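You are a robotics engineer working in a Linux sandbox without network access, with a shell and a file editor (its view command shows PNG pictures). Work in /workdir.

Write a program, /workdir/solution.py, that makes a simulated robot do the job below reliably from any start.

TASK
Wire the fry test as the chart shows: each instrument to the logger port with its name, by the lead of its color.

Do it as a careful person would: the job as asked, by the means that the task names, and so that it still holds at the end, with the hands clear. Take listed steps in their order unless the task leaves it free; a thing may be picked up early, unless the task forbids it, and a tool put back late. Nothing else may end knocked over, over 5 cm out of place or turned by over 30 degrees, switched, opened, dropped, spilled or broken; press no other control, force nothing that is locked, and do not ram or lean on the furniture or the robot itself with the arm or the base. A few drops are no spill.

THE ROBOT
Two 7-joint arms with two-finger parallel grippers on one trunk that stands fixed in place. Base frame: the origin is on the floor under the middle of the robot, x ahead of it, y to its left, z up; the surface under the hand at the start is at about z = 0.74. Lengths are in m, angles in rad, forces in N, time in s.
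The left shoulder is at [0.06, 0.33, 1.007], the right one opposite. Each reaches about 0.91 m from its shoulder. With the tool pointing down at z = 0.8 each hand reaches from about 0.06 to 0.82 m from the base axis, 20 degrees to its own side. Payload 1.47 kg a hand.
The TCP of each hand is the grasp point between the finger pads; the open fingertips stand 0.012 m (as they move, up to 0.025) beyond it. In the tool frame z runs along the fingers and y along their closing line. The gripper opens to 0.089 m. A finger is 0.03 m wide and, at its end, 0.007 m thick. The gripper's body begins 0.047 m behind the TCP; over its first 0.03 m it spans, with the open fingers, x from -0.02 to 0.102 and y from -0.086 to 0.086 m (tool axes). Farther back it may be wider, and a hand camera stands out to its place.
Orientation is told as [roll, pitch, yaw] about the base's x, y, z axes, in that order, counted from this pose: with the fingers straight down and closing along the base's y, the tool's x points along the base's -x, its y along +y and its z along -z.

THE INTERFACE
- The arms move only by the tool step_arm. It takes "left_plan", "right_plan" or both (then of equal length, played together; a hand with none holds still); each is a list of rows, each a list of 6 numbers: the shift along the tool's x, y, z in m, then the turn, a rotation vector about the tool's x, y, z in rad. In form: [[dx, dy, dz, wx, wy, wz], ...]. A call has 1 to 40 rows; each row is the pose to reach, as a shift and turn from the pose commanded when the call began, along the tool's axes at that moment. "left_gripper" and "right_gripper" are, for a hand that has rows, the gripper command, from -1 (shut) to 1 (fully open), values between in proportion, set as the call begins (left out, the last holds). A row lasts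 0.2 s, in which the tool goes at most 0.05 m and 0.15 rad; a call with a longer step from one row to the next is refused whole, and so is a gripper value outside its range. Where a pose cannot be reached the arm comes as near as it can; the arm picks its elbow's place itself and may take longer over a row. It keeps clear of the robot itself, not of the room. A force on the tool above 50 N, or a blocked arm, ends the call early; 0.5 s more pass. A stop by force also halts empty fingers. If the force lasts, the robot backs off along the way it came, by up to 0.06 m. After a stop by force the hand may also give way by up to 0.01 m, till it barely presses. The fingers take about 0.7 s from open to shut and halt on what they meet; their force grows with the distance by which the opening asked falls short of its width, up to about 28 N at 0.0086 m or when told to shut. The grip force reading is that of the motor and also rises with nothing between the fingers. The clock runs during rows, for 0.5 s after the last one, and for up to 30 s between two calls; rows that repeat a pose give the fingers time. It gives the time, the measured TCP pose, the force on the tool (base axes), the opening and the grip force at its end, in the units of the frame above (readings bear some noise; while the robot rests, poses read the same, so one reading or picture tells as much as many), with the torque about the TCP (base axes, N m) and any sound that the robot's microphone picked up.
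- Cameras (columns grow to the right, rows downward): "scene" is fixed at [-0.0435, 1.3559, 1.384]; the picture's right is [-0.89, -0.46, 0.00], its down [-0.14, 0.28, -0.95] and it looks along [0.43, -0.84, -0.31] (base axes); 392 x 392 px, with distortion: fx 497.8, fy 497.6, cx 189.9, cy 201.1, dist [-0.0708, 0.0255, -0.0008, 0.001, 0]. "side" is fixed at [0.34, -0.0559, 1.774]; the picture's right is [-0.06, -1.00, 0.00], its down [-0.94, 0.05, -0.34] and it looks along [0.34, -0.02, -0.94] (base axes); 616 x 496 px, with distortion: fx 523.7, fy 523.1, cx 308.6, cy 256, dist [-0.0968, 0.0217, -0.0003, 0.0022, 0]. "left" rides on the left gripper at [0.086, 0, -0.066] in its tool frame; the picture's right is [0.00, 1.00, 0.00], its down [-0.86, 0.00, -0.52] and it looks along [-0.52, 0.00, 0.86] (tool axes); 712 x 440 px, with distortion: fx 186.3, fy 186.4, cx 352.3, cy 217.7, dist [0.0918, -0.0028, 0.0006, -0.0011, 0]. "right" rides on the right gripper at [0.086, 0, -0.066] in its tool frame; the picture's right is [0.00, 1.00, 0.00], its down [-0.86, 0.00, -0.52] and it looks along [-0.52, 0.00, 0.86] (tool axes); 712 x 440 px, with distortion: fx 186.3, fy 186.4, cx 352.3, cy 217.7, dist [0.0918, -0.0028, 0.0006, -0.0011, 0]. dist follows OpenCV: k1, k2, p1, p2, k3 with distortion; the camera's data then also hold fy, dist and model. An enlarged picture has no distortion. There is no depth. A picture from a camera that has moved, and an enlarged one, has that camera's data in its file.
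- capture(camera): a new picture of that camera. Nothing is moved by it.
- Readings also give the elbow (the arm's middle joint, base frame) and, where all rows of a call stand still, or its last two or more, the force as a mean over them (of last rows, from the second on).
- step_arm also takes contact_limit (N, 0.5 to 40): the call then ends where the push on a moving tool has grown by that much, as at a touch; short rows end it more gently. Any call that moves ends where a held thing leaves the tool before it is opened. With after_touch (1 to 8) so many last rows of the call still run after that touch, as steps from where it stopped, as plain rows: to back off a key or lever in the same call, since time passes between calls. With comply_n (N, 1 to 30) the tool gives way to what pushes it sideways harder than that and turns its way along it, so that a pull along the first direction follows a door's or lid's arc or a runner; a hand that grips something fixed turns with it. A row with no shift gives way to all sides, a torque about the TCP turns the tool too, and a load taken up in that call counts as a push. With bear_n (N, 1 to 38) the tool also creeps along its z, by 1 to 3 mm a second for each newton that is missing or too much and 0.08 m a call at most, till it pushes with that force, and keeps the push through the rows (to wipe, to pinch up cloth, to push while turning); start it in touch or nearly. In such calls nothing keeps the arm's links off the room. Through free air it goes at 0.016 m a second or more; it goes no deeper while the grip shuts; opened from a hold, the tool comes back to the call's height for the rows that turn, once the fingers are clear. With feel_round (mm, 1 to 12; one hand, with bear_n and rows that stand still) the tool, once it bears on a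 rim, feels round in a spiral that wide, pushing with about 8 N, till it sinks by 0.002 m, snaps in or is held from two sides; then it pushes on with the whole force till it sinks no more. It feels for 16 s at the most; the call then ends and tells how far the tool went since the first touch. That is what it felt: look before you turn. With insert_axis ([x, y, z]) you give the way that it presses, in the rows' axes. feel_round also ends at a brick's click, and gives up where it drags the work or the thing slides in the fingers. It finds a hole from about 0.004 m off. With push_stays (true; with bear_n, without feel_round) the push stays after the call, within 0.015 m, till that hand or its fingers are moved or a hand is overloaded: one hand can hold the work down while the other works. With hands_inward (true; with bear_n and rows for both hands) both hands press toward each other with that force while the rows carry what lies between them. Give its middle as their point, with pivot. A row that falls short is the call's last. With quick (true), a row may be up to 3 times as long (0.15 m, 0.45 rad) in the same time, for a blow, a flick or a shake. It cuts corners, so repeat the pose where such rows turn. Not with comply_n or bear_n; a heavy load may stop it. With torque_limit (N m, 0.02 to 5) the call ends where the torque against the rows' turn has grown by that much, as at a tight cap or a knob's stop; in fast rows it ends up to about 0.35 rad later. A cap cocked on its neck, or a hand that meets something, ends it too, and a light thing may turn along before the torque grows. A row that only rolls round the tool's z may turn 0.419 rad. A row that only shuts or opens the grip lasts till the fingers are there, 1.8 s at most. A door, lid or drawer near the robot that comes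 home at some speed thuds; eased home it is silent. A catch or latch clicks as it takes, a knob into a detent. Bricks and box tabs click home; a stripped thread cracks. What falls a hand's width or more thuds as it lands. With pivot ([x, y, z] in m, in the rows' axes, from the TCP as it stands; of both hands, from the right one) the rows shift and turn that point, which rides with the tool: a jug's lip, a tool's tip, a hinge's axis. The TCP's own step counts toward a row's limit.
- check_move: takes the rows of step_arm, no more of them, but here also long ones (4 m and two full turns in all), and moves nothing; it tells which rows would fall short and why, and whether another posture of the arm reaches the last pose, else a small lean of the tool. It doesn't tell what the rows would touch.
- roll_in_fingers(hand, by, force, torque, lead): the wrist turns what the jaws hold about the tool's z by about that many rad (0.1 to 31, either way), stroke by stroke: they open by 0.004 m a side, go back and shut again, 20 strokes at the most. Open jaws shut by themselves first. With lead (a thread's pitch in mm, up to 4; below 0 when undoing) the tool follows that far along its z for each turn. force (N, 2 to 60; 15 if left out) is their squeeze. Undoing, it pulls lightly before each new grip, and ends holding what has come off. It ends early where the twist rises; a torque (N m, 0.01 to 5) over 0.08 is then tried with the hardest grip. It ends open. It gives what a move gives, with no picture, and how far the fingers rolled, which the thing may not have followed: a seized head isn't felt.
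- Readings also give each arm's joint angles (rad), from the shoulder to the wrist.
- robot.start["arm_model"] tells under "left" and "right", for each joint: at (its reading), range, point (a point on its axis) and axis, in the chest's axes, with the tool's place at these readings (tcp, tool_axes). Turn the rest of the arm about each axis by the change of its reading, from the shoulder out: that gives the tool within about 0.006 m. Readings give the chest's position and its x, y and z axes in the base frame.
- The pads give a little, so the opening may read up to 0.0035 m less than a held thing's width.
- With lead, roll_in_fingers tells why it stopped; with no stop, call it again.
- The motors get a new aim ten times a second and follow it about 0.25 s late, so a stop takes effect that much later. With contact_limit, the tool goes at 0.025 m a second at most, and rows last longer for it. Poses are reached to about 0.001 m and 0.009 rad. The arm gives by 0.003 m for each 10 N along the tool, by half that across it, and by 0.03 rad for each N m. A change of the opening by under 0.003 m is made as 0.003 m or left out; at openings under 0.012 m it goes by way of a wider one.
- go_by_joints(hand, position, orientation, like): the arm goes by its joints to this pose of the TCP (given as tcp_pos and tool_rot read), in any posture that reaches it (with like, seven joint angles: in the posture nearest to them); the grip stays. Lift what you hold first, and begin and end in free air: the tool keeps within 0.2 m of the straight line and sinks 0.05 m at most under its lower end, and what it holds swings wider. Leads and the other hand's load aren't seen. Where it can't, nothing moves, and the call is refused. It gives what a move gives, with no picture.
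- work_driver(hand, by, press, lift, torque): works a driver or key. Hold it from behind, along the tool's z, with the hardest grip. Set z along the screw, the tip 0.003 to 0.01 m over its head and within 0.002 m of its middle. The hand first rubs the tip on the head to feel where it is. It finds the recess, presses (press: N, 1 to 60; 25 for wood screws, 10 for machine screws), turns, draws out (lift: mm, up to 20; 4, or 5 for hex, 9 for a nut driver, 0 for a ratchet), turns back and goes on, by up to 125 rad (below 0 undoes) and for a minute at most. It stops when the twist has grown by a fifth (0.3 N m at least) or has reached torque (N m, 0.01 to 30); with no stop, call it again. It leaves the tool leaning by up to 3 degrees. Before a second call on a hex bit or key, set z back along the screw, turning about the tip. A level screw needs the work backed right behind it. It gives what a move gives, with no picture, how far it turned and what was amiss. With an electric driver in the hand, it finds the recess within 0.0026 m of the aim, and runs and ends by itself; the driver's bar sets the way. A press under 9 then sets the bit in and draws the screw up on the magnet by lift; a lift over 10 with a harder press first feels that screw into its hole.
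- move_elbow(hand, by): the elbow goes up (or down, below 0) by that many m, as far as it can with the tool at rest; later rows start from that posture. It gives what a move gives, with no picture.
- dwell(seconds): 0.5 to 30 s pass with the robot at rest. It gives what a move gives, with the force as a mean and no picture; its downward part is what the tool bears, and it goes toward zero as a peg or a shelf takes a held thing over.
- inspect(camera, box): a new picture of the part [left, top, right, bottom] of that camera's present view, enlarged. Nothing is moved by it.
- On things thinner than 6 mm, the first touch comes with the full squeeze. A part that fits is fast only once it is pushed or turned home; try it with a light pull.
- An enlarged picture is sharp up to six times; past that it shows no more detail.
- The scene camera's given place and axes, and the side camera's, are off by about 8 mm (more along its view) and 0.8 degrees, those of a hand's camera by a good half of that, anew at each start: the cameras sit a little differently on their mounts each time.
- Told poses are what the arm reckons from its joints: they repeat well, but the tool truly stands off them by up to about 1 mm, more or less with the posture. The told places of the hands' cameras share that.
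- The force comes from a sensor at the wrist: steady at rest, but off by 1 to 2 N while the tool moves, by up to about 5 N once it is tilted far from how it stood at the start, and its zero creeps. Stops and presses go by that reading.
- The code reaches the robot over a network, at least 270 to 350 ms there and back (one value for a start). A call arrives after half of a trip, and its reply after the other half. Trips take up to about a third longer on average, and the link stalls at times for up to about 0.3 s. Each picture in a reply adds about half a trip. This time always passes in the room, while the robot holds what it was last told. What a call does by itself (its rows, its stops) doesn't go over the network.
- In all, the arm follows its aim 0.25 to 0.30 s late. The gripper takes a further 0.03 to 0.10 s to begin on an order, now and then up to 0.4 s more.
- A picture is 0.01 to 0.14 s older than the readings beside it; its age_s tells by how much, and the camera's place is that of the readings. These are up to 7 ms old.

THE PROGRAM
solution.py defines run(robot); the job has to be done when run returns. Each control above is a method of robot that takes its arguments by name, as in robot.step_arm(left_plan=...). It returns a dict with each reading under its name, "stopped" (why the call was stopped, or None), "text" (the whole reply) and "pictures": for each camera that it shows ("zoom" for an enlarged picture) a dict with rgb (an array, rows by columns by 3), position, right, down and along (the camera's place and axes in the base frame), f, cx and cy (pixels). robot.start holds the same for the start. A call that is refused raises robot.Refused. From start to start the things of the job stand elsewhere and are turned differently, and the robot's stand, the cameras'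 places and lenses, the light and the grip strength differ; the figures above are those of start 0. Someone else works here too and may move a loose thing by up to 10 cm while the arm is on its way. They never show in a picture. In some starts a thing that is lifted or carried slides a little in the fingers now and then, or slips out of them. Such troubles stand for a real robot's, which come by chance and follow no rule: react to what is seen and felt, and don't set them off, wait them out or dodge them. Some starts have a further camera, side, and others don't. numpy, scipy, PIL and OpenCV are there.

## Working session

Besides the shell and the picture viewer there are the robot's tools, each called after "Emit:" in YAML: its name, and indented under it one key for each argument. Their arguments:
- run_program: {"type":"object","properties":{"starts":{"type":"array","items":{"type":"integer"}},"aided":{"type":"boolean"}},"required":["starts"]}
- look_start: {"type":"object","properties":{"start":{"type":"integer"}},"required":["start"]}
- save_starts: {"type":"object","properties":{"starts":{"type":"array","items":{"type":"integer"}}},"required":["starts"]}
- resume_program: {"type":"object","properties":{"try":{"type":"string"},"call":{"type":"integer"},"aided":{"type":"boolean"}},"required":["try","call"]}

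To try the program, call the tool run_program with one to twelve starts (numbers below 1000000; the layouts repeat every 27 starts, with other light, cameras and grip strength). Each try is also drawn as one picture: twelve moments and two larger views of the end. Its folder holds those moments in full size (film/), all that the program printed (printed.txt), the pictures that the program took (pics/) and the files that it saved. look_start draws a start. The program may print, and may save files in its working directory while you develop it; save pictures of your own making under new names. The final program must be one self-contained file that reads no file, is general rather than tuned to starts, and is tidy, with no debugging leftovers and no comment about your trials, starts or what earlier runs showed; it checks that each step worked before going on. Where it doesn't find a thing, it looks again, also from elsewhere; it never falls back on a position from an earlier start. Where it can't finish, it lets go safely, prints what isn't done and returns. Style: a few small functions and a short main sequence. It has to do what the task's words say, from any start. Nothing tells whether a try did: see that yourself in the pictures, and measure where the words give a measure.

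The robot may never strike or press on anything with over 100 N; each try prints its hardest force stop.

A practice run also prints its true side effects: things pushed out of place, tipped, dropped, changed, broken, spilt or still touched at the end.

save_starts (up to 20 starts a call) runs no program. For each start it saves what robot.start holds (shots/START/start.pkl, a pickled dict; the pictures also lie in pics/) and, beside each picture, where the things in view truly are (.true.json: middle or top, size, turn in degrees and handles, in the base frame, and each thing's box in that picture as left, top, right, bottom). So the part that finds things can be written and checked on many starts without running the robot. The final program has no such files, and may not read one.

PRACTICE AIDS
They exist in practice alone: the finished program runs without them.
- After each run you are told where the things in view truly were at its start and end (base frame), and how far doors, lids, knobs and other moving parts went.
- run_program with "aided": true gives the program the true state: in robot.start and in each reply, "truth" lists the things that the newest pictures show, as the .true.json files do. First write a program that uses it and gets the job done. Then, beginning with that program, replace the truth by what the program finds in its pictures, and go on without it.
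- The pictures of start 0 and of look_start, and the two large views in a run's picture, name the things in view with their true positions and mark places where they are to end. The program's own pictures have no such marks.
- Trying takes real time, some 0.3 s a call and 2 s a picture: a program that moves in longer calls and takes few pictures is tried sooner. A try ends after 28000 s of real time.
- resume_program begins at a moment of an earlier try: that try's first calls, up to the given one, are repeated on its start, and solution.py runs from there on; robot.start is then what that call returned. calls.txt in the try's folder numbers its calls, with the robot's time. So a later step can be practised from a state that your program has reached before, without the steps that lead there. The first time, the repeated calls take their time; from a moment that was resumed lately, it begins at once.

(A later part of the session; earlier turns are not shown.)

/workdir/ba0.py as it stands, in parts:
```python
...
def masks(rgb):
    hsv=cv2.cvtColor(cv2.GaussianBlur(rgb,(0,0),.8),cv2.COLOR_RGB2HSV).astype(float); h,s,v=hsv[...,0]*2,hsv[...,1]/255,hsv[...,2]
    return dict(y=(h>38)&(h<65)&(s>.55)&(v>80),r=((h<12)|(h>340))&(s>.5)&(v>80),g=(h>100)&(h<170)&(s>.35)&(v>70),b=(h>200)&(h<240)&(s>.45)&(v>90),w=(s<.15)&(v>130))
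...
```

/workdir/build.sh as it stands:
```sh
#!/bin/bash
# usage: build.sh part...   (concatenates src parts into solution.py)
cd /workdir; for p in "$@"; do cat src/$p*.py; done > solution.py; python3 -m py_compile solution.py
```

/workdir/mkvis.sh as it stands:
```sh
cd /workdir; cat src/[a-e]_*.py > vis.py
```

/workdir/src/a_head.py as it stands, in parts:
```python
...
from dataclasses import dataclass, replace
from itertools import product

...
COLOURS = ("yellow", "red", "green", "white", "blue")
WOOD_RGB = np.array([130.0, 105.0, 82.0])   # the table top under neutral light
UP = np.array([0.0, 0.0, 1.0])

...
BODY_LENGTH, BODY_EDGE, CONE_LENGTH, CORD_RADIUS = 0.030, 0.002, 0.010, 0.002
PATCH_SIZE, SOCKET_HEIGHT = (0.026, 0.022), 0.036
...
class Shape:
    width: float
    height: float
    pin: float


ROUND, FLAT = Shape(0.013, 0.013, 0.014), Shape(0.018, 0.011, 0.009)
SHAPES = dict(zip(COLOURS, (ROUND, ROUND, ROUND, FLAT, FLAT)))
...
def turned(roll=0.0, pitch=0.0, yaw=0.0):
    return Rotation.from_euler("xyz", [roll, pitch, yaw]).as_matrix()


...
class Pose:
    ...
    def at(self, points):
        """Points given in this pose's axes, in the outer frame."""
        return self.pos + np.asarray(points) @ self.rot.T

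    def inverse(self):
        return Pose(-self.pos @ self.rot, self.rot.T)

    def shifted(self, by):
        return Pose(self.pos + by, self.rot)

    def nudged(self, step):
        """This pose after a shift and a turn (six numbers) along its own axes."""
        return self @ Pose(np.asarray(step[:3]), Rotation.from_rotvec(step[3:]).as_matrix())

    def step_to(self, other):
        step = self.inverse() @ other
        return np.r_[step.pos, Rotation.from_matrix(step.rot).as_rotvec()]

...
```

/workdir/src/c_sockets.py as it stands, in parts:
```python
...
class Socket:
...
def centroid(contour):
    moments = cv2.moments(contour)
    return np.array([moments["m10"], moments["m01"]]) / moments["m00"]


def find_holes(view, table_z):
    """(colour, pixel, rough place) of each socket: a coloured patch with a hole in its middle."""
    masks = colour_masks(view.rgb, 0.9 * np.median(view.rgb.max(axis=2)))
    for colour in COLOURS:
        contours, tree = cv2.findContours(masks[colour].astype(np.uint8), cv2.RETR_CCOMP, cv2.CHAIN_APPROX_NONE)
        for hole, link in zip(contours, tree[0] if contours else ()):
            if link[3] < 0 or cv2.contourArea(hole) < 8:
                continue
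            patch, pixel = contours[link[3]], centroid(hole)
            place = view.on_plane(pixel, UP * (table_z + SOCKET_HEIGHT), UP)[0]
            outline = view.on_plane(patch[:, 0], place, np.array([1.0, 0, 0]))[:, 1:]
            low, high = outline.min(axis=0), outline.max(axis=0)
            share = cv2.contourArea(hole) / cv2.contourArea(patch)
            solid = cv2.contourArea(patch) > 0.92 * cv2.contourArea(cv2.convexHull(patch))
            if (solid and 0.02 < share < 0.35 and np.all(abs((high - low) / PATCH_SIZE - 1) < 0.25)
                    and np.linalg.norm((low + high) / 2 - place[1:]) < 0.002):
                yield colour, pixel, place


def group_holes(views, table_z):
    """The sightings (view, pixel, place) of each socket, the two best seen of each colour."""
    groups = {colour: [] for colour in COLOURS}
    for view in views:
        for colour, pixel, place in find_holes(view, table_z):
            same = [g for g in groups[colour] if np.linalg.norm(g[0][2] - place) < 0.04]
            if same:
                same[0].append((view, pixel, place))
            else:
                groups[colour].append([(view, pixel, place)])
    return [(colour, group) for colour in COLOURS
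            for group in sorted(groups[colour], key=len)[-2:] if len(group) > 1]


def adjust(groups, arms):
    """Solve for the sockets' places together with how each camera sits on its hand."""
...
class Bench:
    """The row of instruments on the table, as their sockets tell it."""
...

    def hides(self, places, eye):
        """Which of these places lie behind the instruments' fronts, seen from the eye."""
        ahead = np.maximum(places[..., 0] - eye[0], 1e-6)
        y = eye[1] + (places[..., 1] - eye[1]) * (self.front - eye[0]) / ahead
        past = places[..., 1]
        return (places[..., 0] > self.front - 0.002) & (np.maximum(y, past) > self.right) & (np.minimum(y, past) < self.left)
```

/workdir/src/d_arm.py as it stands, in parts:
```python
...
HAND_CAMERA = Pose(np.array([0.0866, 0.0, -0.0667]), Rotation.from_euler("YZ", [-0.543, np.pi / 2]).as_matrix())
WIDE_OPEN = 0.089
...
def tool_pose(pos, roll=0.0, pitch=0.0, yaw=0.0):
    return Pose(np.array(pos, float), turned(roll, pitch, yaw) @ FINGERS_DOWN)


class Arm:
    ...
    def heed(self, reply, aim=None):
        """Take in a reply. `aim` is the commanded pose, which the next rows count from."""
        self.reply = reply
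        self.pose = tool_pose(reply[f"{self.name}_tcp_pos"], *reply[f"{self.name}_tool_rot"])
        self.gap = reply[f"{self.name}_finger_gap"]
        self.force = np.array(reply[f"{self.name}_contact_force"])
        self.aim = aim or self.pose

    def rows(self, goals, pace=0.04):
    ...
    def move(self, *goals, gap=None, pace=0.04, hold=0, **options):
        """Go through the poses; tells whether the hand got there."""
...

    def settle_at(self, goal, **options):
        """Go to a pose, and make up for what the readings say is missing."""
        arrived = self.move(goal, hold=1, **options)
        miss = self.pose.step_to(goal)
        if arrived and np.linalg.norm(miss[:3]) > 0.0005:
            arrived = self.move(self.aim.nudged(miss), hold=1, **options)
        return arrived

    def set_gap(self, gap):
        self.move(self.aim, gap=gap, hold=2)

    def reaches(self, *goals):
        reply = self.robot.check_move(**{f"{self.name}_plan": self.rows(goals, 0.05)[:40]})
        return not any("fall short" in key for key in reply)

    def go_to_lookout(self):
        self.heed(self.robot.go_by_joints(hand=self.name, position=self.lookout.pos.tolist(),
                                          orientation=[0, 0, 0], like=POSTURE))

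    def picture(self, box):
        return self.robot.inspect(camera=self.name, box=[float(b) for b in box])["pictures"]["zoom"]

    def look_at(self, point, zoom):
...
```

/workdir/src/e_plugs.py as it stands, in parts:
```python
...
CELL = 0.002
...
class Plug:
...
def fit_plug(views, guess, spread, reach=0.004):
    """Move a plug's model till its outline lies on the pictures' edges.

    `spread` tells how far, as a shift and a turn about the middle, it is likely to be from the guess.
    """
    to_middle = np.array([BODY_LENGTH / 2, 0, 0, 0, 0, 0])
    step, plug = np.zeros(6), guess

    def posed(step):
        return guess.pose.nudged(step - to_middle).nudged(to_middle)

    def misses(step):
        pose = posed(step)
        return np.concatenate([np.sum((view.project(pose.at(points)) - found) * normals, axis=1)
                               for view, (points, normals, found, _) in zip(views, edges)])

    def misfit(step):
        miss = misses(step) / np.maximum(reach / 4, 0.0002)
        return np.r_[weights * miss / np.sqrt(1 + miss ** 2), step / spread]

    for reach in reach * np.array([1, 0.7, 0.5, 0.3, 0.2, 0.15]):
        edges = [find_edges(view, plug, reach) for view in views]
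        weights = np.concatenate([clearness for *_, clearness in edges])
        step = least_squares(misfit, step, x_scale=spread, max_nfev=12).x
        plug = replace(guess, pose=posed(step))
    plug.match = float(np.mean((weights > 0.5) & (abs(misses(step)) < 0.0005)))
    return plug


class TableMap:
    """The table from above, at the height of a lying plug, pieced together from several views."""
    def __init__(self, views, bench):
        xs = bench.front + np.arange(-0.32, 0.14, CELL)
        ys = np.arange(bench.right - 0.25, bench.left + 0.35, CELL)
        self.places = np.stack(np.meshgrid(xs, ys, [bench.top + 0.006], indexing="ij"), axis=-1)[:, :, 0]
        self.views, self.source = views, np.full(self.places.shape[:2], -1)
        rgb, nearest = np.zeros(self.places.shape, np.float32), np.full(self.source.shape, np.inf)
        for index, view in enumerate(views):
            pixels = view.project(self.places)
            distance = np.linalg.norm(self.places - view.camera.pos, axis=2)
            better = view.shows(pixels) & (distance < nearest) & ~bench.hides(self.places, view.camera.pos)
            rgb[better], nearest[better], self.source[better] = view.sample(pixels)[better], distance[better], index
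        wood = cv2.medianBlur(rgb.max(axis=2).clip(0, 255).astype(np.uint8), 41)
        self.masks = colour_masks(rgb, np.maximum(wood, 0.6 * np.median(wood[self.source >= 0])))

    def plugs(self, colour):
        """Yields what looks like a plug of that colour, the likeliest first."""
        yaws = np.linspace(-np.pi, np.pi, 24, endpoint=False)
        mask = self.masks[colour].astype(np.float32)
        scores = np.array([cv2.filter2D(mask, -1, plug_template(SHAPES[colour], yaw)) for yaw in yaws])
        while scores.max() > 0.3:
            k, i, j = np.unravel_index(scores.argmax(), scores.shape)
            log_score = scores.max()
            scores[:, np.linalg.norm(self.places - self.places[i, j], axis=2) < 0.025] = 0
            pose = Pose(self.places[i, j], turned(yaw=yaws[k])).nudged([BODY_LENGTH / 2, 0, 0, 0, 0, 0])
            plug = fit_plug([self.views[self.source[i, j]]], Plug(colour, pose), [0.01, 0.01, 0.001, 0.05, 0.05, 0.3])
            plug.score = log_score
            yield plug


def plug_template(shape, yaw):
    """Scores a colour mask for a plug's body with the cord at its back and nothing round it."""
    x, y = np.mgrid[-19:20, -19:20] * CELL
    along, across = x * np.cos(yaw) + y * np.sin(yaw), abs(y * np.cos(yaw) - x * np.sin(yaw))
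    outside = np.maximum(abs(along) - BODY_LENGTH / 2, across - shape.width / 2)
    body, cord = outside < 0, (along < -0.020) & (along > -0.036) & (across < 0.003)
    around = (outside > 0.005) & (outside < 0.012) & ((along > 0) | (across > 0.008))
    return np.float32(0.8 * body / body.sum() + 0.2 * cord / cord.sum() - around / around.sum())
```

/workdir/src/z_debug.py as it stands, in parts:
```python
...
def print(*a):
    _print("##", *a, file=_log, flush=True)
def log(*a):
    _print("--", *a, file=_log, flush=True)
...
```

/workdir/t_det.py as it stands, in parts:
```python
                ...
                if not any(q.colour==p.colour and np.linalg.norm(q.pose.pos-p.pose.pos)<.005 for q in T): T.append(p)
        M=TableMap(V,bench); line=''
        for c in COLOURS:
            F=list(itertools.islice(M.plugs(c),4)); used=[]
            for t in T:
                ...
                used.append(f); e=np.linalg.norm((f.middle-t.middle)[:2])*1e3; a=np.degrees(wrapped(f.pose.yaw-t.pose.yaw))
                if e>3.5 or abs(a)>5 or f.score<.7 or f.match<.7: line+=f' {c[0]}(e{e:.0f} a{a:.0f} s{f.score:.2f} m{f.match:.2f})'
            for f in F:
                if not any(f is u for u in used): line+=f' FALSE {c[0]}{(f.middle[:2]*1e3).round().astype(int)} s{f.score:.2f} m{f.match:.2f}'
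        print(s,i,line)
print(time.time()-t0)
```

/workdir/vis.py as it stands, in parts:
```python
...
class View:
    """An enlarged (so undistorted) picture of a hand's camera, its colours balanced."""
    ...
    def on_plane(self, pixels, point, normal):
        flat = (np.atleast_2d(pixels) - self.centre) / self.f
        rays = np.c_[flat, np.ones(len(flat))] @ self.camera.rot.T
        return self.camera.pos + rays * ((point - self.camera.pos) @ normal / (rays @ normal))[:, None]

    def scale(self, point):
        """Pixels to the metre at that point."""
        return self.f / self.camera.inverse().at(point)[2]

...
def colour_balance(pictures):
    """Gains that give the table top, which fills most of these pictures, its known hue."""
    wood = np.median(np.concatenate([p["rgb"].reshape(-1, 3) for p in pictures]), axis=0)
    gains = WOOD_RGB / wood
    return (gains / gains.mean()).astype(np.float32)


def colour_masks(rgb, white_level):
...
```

```bash
cd /workdir; python3 - <<'EOF'
s=open('src/c_sockets.py').read()
a=s.index('def find_holes'); b=s.index('def group_holes')
s=s[:a]+'''def pierced_patches(view, colour):
    """The contours of each patch of that colour that has a hole in it, and of the hole."""
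    mask = colour_masks(view.rgb, 0.9 * np.median(view.rgb.max(axis=2)))[colour]
    contours, tree = cv2.findContours(mask.astype(np.uint8), cv2.RETR_CCOMP, cv2.CHAIN_APPROX_NONE)
    return [(contours[link[3]], hole) for hole, link in zip(contours, tree[0] if contours else ())
            if link[3] >= 0 and cv2.contourArea(hole) >= 8]


def find_holes(view):
    """(colour, pixel, rough place) of each socket in the view."""
    for colour in COLOURS:
        for patch, hole in pierced_patches(view, colour):
            pixel = centroid(hole)
            place = view.on_plane(pixel, UP * (TABLE_HEIGHT + SOCKET_HEIGHT), UP)[0]
            border = view.on_plane(patch[:, 0], place, AHEAD)[:, 1:]
            low, high = border.min(axis=0), border.max(axis=0)
            share = cv2.contourArea(hole) / cv2.contourArea(patch)
            solid = cv2.contourArea(patch) > 0.92 * cv2.contourArea(cv2.convexHull(patch))
            if (solid and 0.02 < share < 0.35 and np.all(abs((high - low) / PATCH_SIZE - 1) < 0.25)
                    and np.linalg.norm((low + high) / 2 - place[1:]) < 0.002):
                yield colour, pixel, place


def sight_hole(view, socket):
    """Where a socket's hole is as this view has it; where it was known to be if it doesn't show."""
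    known = socket.pose.pos
    for _, hole in pierced_patches(view, socket.colour):
        border = view.on_plane(hole[:, 0], known, AHEAD)
        place = view.on_plane(centroid(hole), known, AHEAD)[0]
        whole = abs(np.ptp(border, axis=0)[1:] - SHAPES[socket.colour].hole).max() < 0.002
        if whole and np.linalg.norm(place - known) < 0.003:
            return Pose(place, socket.pose.rot)
    return socket.pose


'''+s[b:]
s=s.replace("def group_holes(views, table_z)","def group_holes(views)").replace("find_holes(view, table_z)","find_holes(view)")
a=s.index('    def hides')
s=s[:a]+'''    def hides(self, places, eye):
        """Which of these places the eye can't see for the instruments and the plugs in them."""
        ways = places - eye
        y = eye[1] + ways[..., 1] * (self.front - eye[0]) / np.maximum(ways[..., 0], 1e-6)
        hidden = ((places[..., 0] > self.front - 0.002) & (np.maximum(y, places[..., 1]) > self.right)
                  & (np.minimum(y, places[..., 1]) < self.left))
        passing = eye + ways * (self.top + SOCKET_HEIGHT - eye[2]) / ways[..., 2:]
        for socket in self.sockets:
            if socket.filled:
                hidden |= (passing[..., 0] > self.front - 0.045) & (abs(passing[..., 1] - socket.pose.pos[1]) < 0.014)
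        return hidden

    def touches(self, points):
        x, y, z = points.T
        return bool(np.any((x > self.front - 0.002) & (y > self.right) & (y < self.left) & (z < self.top + 0.085)))


'''
open('src/c_sockets.py','w').write(s)
s=open('src/a_head.py').read()
s=s.replace("UP = np.array([0.0, 0.0, 1.0])","TABLE_HEIGHT = 0.74                         # roughly; the sockets tell it better\nAHEAD, LEFT, UP = np.eye(3)")
s=s.replace("    pin: float\n","    pin: float\n    hole: tuple\n").replace("Shape(0.013, 0.013, 0.014), Shape(0.018, 0.011, 0.009)","Shape(0.013, 0.013, 0.014, (0.005, 0.005)), Shape(0.018, 0.011, 0.009, (0.0135, 0.006))").replace("0.036\n","0.0358\n").replace("import product","import islice, product")
open('src/a_head.py','w').write(s)
s=open('src/e_plugs.py').read()
a=s.index('        wood = cv2.medianBlur')
s=s[:a]+'''        wood = cv2.medianBlur(rgb.max(axis=2).clip(0, 255).astype(np.uint8), 41)
        self.masks = colour_masks(rgb, np.maximum(wood, 0.6 * np.median(wood[self.source >= 0])))
        self.edge = xs[np.argmax(self.masks["wood"].sum(axis=1) > 0.5 * self.masks["wood"].sum(axis=1).max())]

    def plugs(self, colour, count):
        """Up to so many plugs of that colour that lie loose."""
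        mask = (self.masks[colour] & (self.places[..., 0] > self.edge)).astype(np.float32)
        thick = ndimage.grey_opening(ndimage.grey_closing(mask, 3), 4)
        yaws = np.linspace(-np.pi, np.pi, 24, endpoint=False)
        scores = np.array([cv2.filter2D(thick, -1, body) + cv2.filter2D(mask, -1, cord)
                           for body, cord in (plug_template(SHAPES[colour], yaw) for yaw in yaws)])
        found = []
        while scores.max() > 0.45 and len(found) < count + 3:
            k, i, j = np.unravel_index(scores.argmax(), scores.shape)
            pose = Pose(self.places[i, j], turned(yaw=yaws[k])).nudged([BODY_LENGTH / 2, 0, 0, 0, 0, 0])
            plug = fit_plug([self.views[self.source[i, j]]], Plug(colour, pose), [0.01, 0.01, 0.001, 0.05, 0.05, 0.3])
            found.append((scores[k, i, j] + plug.match / 2, plug))
            scores[:, np.linalg.norm(self.places - self.places[i, j], axis=2) < 0.025] = 0
        return [plug for score, plug in sorted(found, key=lambda pair: -pair[0])[:count] if score > 0.7]


def plug_template(shape, yaw):
    """Filters that answer to a plug's body with nothing round it, and to the cord at its back."""
    x, y = np.mgrid[-19:20, -19:20] * CELL
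    along, across = x * np.cos(yaw) + y * np.sin(yaw), abs(y * np.cos(yaw) - x * np.sin(yaw))
    outside = np.maximum(abs(along) - BODY_LENGTH / 2, across - shape.width / 2)
    body, cord = outside < 0, (along < -0.020) & (along > -0.036) & (across < 0.003)
    around = (outside > 0.005) & (outside < 0.012) & ((along > 0) | (across > 0.008))
    return np.float32(0.8 * body / body.sum() - around / around.sum()), np.float32(0.2 * cord / cord.sum())


'''
s=s.replace("plug.match = float(np.mean((weights > 0.5) & (abs(misses(step)) < 0.0005)))","close = abs(misses(step)) < max(0.0005, 1 / views[0].scale(plug.middle))\n    plug.match = float(np.mean(close & (weights > 0.5)))")
open('src/e_plugs.py','w').write(s)

s=open('src/d_arm.py').read()
s=s.replace('''        self.aim = aim or self.pose
''','''        self.heard = str(reply.get("heard"))
        self.aim = aim or self.pose
        if np.linalg.norm(self.force) < 2.5:    # unloaded, the hand stands where it is commanded
            self.aim = self.aim.nudged(self.aim.step_to(self.pose) / 2)
''')
a=s.index('    def settle_at'); b=s.index('    def go_to_lookout')
s=s[:a]+'''    def settle_at(self, goal, **options):
        """Go to a pose, and again as long as the readings say that the hand is off it."""
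        for _ in range(4):
            if not self.move(goal, hold=2, **options):
                return False
            if np.linalg.norm(self.pose.pos - goal.pos) < 0.0007:
                break
        return True

    def set_gap(self, gap):
        self.move(self.aim, gap=gap, hold=2)

    def reaches(self, *goals):
        rows = [self.aim.step_to(goal).tolist() for goal in goals]
        return not any("fall short" in key for key in self.robot.check_move(**{f"{self.name}_plan": rows}))

'''+s[b:]
open('src/d_arm.py','w').write(s)
EOF
cat > src/f_look.py <<'EOF'
# ------------------------------------------------------------------ looking round

SURVEY_BOXES = ([100, 80, 380, 270], [330, 80, 610, 270])
# Views of the sockets: how far out along the row, then roll, pitch and yaw of the left hand.
SOCKET_VIEWS = ((0.9, 0, -0.45, 0), (0.75, 0, -0.1, 0), (0.75, -0.35, -0.3, 0),
                (0.55, 0.35, -0.3, 0), (0.35, 0, -0.3, 0.6), (0.1, 0, -0.45, 0))


def survey(arms, shift=(0, 0, 0)):
    """Pictures of the whole table from both hands."""
    for arm in arms:
        arm.move(arm.lookout.shifted(np.multiply(shift, [1, arm.side, 1])), gap=WIDE_OPEN, hold=1)
    return [View(arm.picture(box), arm) for arm in arms for box in SURVEY_BOXES]


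def view_sockets(arm, rough, distance):
    """Views of this arm's half of the row of sockets, from all sides."""
    end = arm.side * np.max(arm.side * rough[:, 1])
    for share, roll, pitch, yaw in SOCKET_VIEWS:
        target = np.median(rough, axis=0) * [1, 0, 1] + LEFT * share * end
        tool = tool_pose(target, roll * arm.side, pitch, yaw * arm.side)
        arm.move(tool.shifted(target - (tool @ HAND_CAMERA).at([0, 0, distance])), hold=1)
        yield arm.look_at(target, 2)
    arm.move(arm.lookout)


def find_bench(arms):
    """Find the sockets, and with them how the cameras sit and what they make of colours."""
    for arm in arms:
        arm.go_to_lookout()
    for arm in arms:
        arm.balance = colour_balance([arm.picture(box) for box in SURVEY_BOXES])
    views, groups = [], []
    for shift, distance in (((0, 0, 0), 0.19), ((0.05, 0.05, 0), 0.22), ((-0.04, 0.1, 0), 0.25)):
        views += survey(arms, shift)
        rough = np.array([place for view in views for _, _, place in find_holes(view)])
        for arm, other in (arms, arms[::-1]) if len(rough) else ():
            other.move(other.aside)
            views += view_sockets(arm, rough, distance)
        groups = group_holes(views)
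        if len(groups) == 2 * len(COLOURS):
            break
    if not groups:
        return None
    places = adjust(groups, arms)
    return Bench([Socket(colour, Pose(place, np.eye(3))) for (colour, _), place in zip(groups, places)])


EOF
cat > src/g_hand.py <<'EOF'
# ------------------------------------------------------------------ handling a plug

GRIP_PITCH = -0.3           # the hand leans back, to reach the sockets and to stay off the instruments
GRIP_BEHIND = 0.0245        # from the body's front face back to the TCP
GRIP_HEIGHT = 0.0302        # from the body's underside up to the TCP
PICK_GAP = 0.030
STANDOFF = 0.055
FINGERTIPS = np.array([[x, y, 0.0254] for x in (-0.015, 0.015) for y in (-0.02, 0.02)])
HAND_OUTLINE = np.r_[FINGERTIPS, [[x, y, z] for x, half, z in ((-0.015, 0.035, -0.01), (0.015, 0.035, -0.01), (-0.02, 0.05, -0.047),
                                                               (0.02, 0.05, -0.047), (0.102, 0.025, -0.047)) for y in (-half, half)]]


class Setback(Exception):
    """A step didn't work; the hand is to let go and the table is to be looked at anew."""


def grip_pose(plug, bench, twist=0.0):
    """The hand's pose to take a plug. Twisted a little, the closing fingers turn the plug to suit;
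    twisted by half a turn, they take it back to front."""
    reverse = abs(twist) > np.pi / 2
    rise = GRIP_HEIGHT - SHAPES[plug.colour].height / 2
    about_middle = Pose(AHEAD * -BODY_LENGTH / 2, turned(yaw=twist))
    pitch = GRIP_PITCH * (np.cos(plug.pose.yaw + twist) if reverse else 1)
    grip = plug.pose @ about_middle @ tool_pose([(BODY_LENGTH / 2 - GRIP_BEHIND) * pitch / GRIP_PITCH, 0, rise], pitch=pitch)
    return grip.shifted(UP * max(0, bench.top + 0.0012 - grip.at(FINGERTIPS)[:, 2].min()))


def pick(arm, plug, bench, twist=0.0):
    """Look closely at a plug, take it, and tell its pose in the hand."""
    def look(spread, reach):
        views.append(arm.look_at(plug.middle, 4))
        seen = fit_plug(views, plug, spread, reach)
        log("look", fmt(plug.pose.step_to(seen.pose)), round(seen.match, 2))
        if seen.match < 0.55:
            raise Setback("the plug isn't where it was seen")
        return seen

    views, grip = [], grip_pose(plug, bench, twist)
    arm.move(grip.shifted(UP * 0.09).nudged([-0.04, 0, 0, 0, 0, 0]), gap=PICK_GAP, hold=1)
    plug = look([0.01, 0.01, 0.002, 0.12, 0.05, 0.3], 0.006)
    arm.move(grip_pose(plug, bench, twist).shifted(UP * 0.035), hold=1)
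    plug = look([0.01, 0.01, 0.005, 0.12, 0.08, 0.3], 0.004)
    grip = grip_pose(plug, bench, twist)
    arm.move(grip.shifted(UP * 0.02))
    arm.move(grip, pace=0.005, hold=1, contact_limit=6)
    log("down", fmt(grip.step_to(arm.pose)))
    plug = look([0.01, 0.01, 0.003, 0.12, 0.1, 0.3], 0.003)
    arm.set_gap(0)
    if abs(arm.gap - SHAPES[plug.colour].width) > 0.0015:
        raise Setback(f"the fingers haven't got the plug {arm.gap}")
    return squared(arm.pose.inverse() @ plug.pose)


def squared(held):
    """A plug's pose in the hand once the pads have centred it and turned it parallel to them."""
    axis = held.rot[:, 0] * [1, 0, 1] / np.hypot(held.rot[0, 0], held.rot[2, 0])
    side = LEFT * np.sign(held.rot[1, 1])
    middle = held.at(AHEAD * -BODY_LENGTH / 2) * [1, 0, 1]
    return Pose(middle + axis * BODY_LENGTH / 2, np.c_[axis, side, np.cross(axis, side)])


def carry(arm, goal, bench):
    """Lift the plug over the cords, well in front of the instruments, and bring it over the goal."""
    height = bench.top + SOCKET_HEIGHT + 0.046
    lifted = arm.aim.shifted(UP * (height - arm.aim.pos[2]))
    clear = lifted.shifted(AHEAD * min(0, bench.front - 0.07 - lifted.pos[0]))
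    over = goal.shifted(UP * (height - goal.pos[2]))
    if not arm.move(arm.aim.shifted(UP * 0.02), clear, over, pace=0.02, contact_limit=10):
        raise Setback("the lead is caught")


def look_in_hand(arm, colour, held):
    """A view of the plug in the fingers, and its pose in the hand as that shows it."""
    guess = Plug(colour, arm.pose @ held, held=True)
    view = arm.look_at(guess.pose.at([-0.005, 0, 0]), 5)
    seen = fit_plug([view], guess, [0.0007, 0.003, 0.004, 0.1, 0.1, 0.01], 0.004)
    log("in hand", fmt(guess.pose.step_to(seen.pose)), round(seen.match, 2))
    if seen.match < 0.6 or arm.gap < SHAPES[colour].width - 0.002:
        raise Setback("the plug has slipped")
    return view, arm.pose.inverse() @ seen.pose


def put_down(arm, held, place, bench):
    goal = place @ held.inverse()
    carry(arm, goal, bench)
    arm.move(goal, pace=0.01, contact_limit=5)


def let_go(arm, bench):
    arm.set_gap(PICK_GAP)
    arm.move(arm.aim.shifted(UP * (bench.top + 0.14 - arm.aim.pos[2])))


EOF
cat > src/h_insert.py <<'EOF'
def insert(arm, held, socket, bench):
    pin = SHAPES[socket.colour].pin
    waiting = socket.pose.shifted(AHEAD * -STANDOFF)
    carry(arm, waiting @ held.inverse(), bench)
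    arm.move(waiting @ held.inverse(), pace=0.02, hold=2)
    view, held = look_in_hand(arm, socket.colour, held)
    hole = sight_hole(view, socket)
    log("hole", (hole.pos - socket.pose.pos) * 1e3)
    state = lambda: (((arm.pose @ held).pos - hole.pos + AHEAD * pin) * 1e3).round(1)
    home = hole @ held.inverse()
    TRIAL(arm, held, hole, socket, state)
    arm.settle_at(home.shifted(AHEAD * (-pin - 0.003)), pace=0.01)
    arm.move(arm.aim.shifted(AHEAD * 0.008), pace=0.001, hold=2)
    log("entered", socket.colour, state(), arm.force)
    for _ in range(14):
        relief = arm.force * [0, 1, 1] / 5000
        arm.move(arm.aim.shifted(AHEAD * 0.003 + relief), pace=0.001, hold=2)
        log("push", state(), arm.force, arm.heard)
        if "snap" in arm.heard or arm.force[0] < -40:
            break
    snap = "snap" in arm.heard
    arm.move(arm.pose, pace=0.003)
    if not snap:
        arm.move(arm.aim.shifted(AHEAD * -0.05), pace=0.003)
        arm.move(arm.aim.shifted(UP * -0.03), pace=0.005, contact_limit=5)
    return snap


EOF
cat > src/t_job.py <<'EOF'
def fmt(s): return np.r_[s[:3]*1e3,np.degrees(s[3:])].round(1)
DONE=set()
def TRIAL(arm, held, hole, socket, state):
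    if socket.colour not in ("white", "yellow") or socket.colour in DONE: return
    DONE.add(socket.colour); pin = SHAPES[socket.colour].pin
    offs = [(0,0,0,0,0)] + [(d,0,0,0,0) for d in (1,-1,2,-2,3)] + [(0,d,0,0,0) for d in (1,-1,2,-2,3,-3)]
    offs += [(0,0,3,0,0),(0,0,6,0,0),(0,0,-10,0,0),(0,0,0,4,0),(0,0,0,-4,0),(0,0,0,0,4),(0,0,0,0,-8)] if socket.colour == "white" else []
    for dy, dz, *ang in offs:
        tip = Pose(hole.pos + [-.003, dy/1e3, dz/1e3], turned(*np.radians(ang)))
        goal = tip.nudged([-pin,0,0,0,0,0]) @ held.inverse()
        st = lambda: (((arm.pose @ held).at([pin,0,0]) - hole.pos) * 1e3).round(1)
        arm.settle_at(goal, pace=.01); a = st()
        arm.move(arm.aim.shifted(AHEAD * 0.008), pace=0.001, hold=2)
        log("OFF", socket.colour, dy, dz, ang, a, st(), arm.force)
        arm.move(goal.shifted(AHEAD * -.003), pace=.003)

def run(robot):
    arms = [Arm(robot, "left", 1), Arm(robot, "right", -1)]
    bench = find_bench(arms)
    pickle.dump(("cal", {}, ([s.colour for s in bench.sockets], np.array([s.pose.pos for s in bench.sockets]), [a.mount_error for a in arms], [a.balance for a in arms])), _rec)
    y0 = sorted(s.pose.pos[1] for s in bench.sockets)[5]
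    for colour in ("white", "yellow", "blue"):
        table = TableMap(survey(arms), bench)
        plug = min(table.plugs(colour, 2), key=lambda p: abs(p.middle[1] - y0))
        socket = min((s for s in bench.sockets if s.colour == colour), key=lambda s: abs(s.pose.pos[1] - y0))
        arm, other = arms if socket.pose.pos[1] + .3 * plug.middle[1] > 0 else arms[::-1]
        other.move(other.aside)
        log("DO", colour, plug.middle, arm.name)
        try:
            socket.filled = insert(arm, pick(arm, plug, bench), socket, bench)
        except Setback as e:
            log("SETBACK", e)
        let_go(arm, bench)
EOF
sed -i 's/\[a-e\]_/[a-h]_/' mkvis.sh; sh mkvis.sh; ./build.sh a_ b_ c_ d_ e_ f_ g_ h_ t_job z_
python3 - <<'EOF'
s=open('/workdir/t_det.py').read()
s=s.replace("        M=TableMap(V,bench)","        for k in bench.sockets: k.filled=any(np.linalg.norm(k.pose.pos-t.pose.pos)<.009 for t in T)\n        M=TableMap(V,bench)").replace("F=list(itertools.islice(M.plugs(c),4))","F=M.plugs(c,sum(k.colour==c and not k.filled for k in bench.sockets))")
s=s.replace("e>3.5 or abs(a)>5 or f.score<.7 or f.match<.7","e>5 or abs(a)>8").replace(" s{f.score:.2f}","").replace("print(s,i,line)","if line: print(s,i,line)")
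open('/workdir/t_det.py','w').write(s)
EOF
python3 t_det.py 008 0,1,2,3,4,5,7 13 | cut -c1-200
```

```text
0 65  g(e0 a-11 m0.50)
0 317  y(e4 a-159 m1.00)
1 37  r(e10 a4 m0.37) w(e8 a0 m0.65)
1 85  w(e8 a0 m0.67)
1 113  w(e8 a0 m0.65)
1 162  w(e7 a0 m0.70)
1 218  w(e7 a0 m0.67)
1 301  w(e7 a0 m0.67)
2 141  w(e3 a16 m0.26)
2 168  w(e1 a10 m0.53)
3 233  g(e7 a1 m0.50)
7 58  y(e7 a-0 m0.72)
7 114  FALSE r[711 155] m0.79
7 184  MISS white[620.5 137.  754. ] FALSE w[634 131] m0.52
7 233  g(e7 a7 m0.59)
2.3883273601531982
```

Emit:
run_program:
  starts: [8,9,10]

```text
start 8: the program ran to its end; ended at 452 s after 246 calls; force stops 0; side effects: none; picture: runs/009_start8/film.png
truly, at the start (base frame, m): yellow lead middle [0.568, 0.328, 0.743]; yellow plug middle [0.661, 0.477, 0.746], turned -94.0 degrees; yellow plug middle [0.64, 0.167, 0.746], turned -94.0 degrees; red lead middle [0.523, 0.262, 0.744]; red plug middle [0.616, 0.341, 0.747], turned -113.0 degrees; red plug middle [0.529, 0.14, 0.746], turned -113.0 degrees; green lead middle [0.607, -0.106, 0.743]; green plug middle [0.651, 0.013, 0.746], turned -85.0 degrees; green plug middle [0.67, -0.216, 0.746], turned -85.0 degrees; white lead middle [0.55, -0.116, 0.743]; white plug middle [0.592, 0.058, 0.746], turned -77.0 degrees; white plug middle [0.663, -0.256, 0.745], turned -77.0 degrees; blue lead middle [0.565, -0.11, 0.744]; blue plug middle [0.674, 0.054, 0.745], turned -91.0 degrees; blue plug middle [0.666, -0.364, 0.745], turned -91.0 degrees
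truly, at the end (base frame, m): yellow lead middle [0.587, 0.334, 0.751]; yellow plug middle [0.661, 0.477, 0.746], turned -94.0 degrees; yellow plug middle [0.702, 0.204, 0.777], turned -90.0 degrees; red lead middle [0.523, 0.262, 0.744]; red plug middle [0.616, 0.341, 0.747], turned -113.0 degrees; red plug middle [0.529, 0.14, 0.746], turned -113.0 degrees; green lead middle [0.607, -0.106, 0.743]; green plug middle [0.651, 0.013, 0.746], turned -85.0 degrees; green plug middle [0.67, -0.216, 0.746], turned -85.0 degrees; white lead middle [0.603, -0.075, 0.747]; white plug middle [0.697, 0.078, 0.774], turned -91.0 degrees; white plug middle [0.665, -0.253, 0.745], turned -103.0 degrees; blue lead middle [0.597, 0.048, 0.752]; blue plug middle [0.707, 0.041, 0.758], turned -90.0 degrees; blue plug middle [0.634, 0.036, 0.746], turned -37.0 degrees; wiring chart middle [1.015, 0.14, 0.873], turned -90.0 degrees

start 9: the program ran to its end; ended at 374 s after 217 calls; force stops 0; side effects: none; picture: runs/009_start9/film.png
truly, at the start (base frame, m): yellow lead middle [0.573, 0.244, 0.744]; yellow plug middle [0.689, 0.373, 0.746], turned -104.0 degrees; yellow plug middle [0.619, 0.072, 0.746], turned -107.0 degrees; red lead middle [0.577, 0.216, 0.743]; red plug middle [0.602, 0.332, 0.747], turned -80.0 degrees; red plug middle [0.655, 0.119, 0.746], turned -79.0 degrees; green lead middle [0.616, -0.206, 0.743]; green plug middle [0.667, -0.09, 0.746], turned -88.0 degrees; green plug middle [0.673, -0.32, 0.746], turned -88.0 degrees; white lead middle [0.51, -0.212, 0.743]; white plug middle [0.579, -0.047, 0.746], turned -86.0 degrees; white plug middle [0.599, -0.368, 0.746], turned -86.0 degrees; blue lead middle [0.565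, -0.211, 0.743]; blue plug middle [0.676, -0.004, 0.745], turned -91.0 degrees; blue plug middle [0.668, -0.422, 0.745], turned -91.0 degrees
truly, at the end (base frame, m): yellow lead middle [0.603, 0.246, 0.751]; yellow plug middle [0.689, 0.373, 0.746], turned -105.0 degrees; yellow plug middle [0.702, 0.104, 0.777], turned -90.0 degrees; red lead middle [0.576, 0.215, 0.743]; red plug middle [0.602, 0.332, 0.747], turned -80.0 degrees; red plug middle [0.655, 0.119, 0.746], turned -79.0 degrees; green lead middle [0.616, -0.206, 0.743]; green plug middle [0.667, -0.09, 0.746], turned -88.0 degrees; green plug middle [0.673, -0.32, 0.746], turned -88.0 degrees; white lead middle [0.577, -0.169, 0.744]; white plug middle [0.691, -0.017, 0.745], turned -94.0 degrees; white plug middle [0.598, -0.36, 0.745], turned -119.0 degrees; blue lead middle [0.564, -0.209, 0.743]; blue plug middle [0.67, 0.018, 0.745], turned -79.0 degrees; blue plug middle [0.668, -0.422, 0.745], turned -91.0 degrees; wiring chart middle [1.02, -0.079, 0.873], turned -97.0 degrees

start 10: the program ran to its end; ended at 396 s after 222 calls; force stops 0; side effects: none; picture: runs/009_start10/film.png
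truly, at the start (base frame, m): yellow lead middle [0.495, 0.204, 0.743]; yellow plug middle [0.567, 0.364, 0.746], turned -86.0 degrees; yellow plug middle [0.587, 0.054, 0.746], turned -86.0 degrees; red lead middle [0.594, 0.176, 0.743]; red plug middle [0.625, 0.295, 0.746], turned -79.0 degrees; red plug middle [0.668, 0.079, 0.746], turned -79.0 degrees; green lead middle [0.563, -0.192, 0.745]; green plug middle [0.607, -0.078, 0.747], turned -90.0 degrees; green plug middle [0.629, -0.301, 0.747], turned -84.0 degrees; white lead middle [0.578, -0.209, 0.743]; white plug middle [0.65, -0.045, 0.745], turned -88.0 degrees; white plug middle [0.663, -0.367, 0.745], turned -88.0 degrees; blue lead middle [0.539, -0.217, 0.743]; blue plug middle [0.624, 0.002, 0.745], turned -84.0 degrees; blue plug middle [0.667, -0.414, 0.745], turned -84.0 degrees
truly, at the end (base frame, m): yellow lead middle [0.549, 0.227, 0.751]; yellow plug middle [0.567, 0.364, 0.746], turned -93.0 degrees; yellow plug middle [0.703, 0.104, 0.776], turned -90.0 degrees; red lead middle [0.594, 0.176, 0.743]; red plug middle [0.625, 0.295, 0.746], turned -79.0 degrees; red plug middle [0.668, 0.079, 0.746], turned -79.0 degrees; green lead middle [0.597, -0.165, 0.744]; green plug middle [0.66, -0.056, 0.746], turned -97.0 degrees; green plug middle [0.63, -0.291, 0.747], turned -103.0 degrees; white lead middle [0.603, -0.179, 0.751]; white plug middle [0.7, -0.022, 0.776], turned -90.0 degrees; white plug middle [0.662, -0.363, 0.745], turned -109.0 degrees; blue lead middle [0.557, -0.237, 0.749]; blue plug middle [0.7, -0.064, 0.777], turned -90.0 degrees; blue plug middle [0.667, -0.414, 0.745], turned -82.0 degrees; wiring chart middle [1.075, 0.01, 0.873], turned -79.0 degrees
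```

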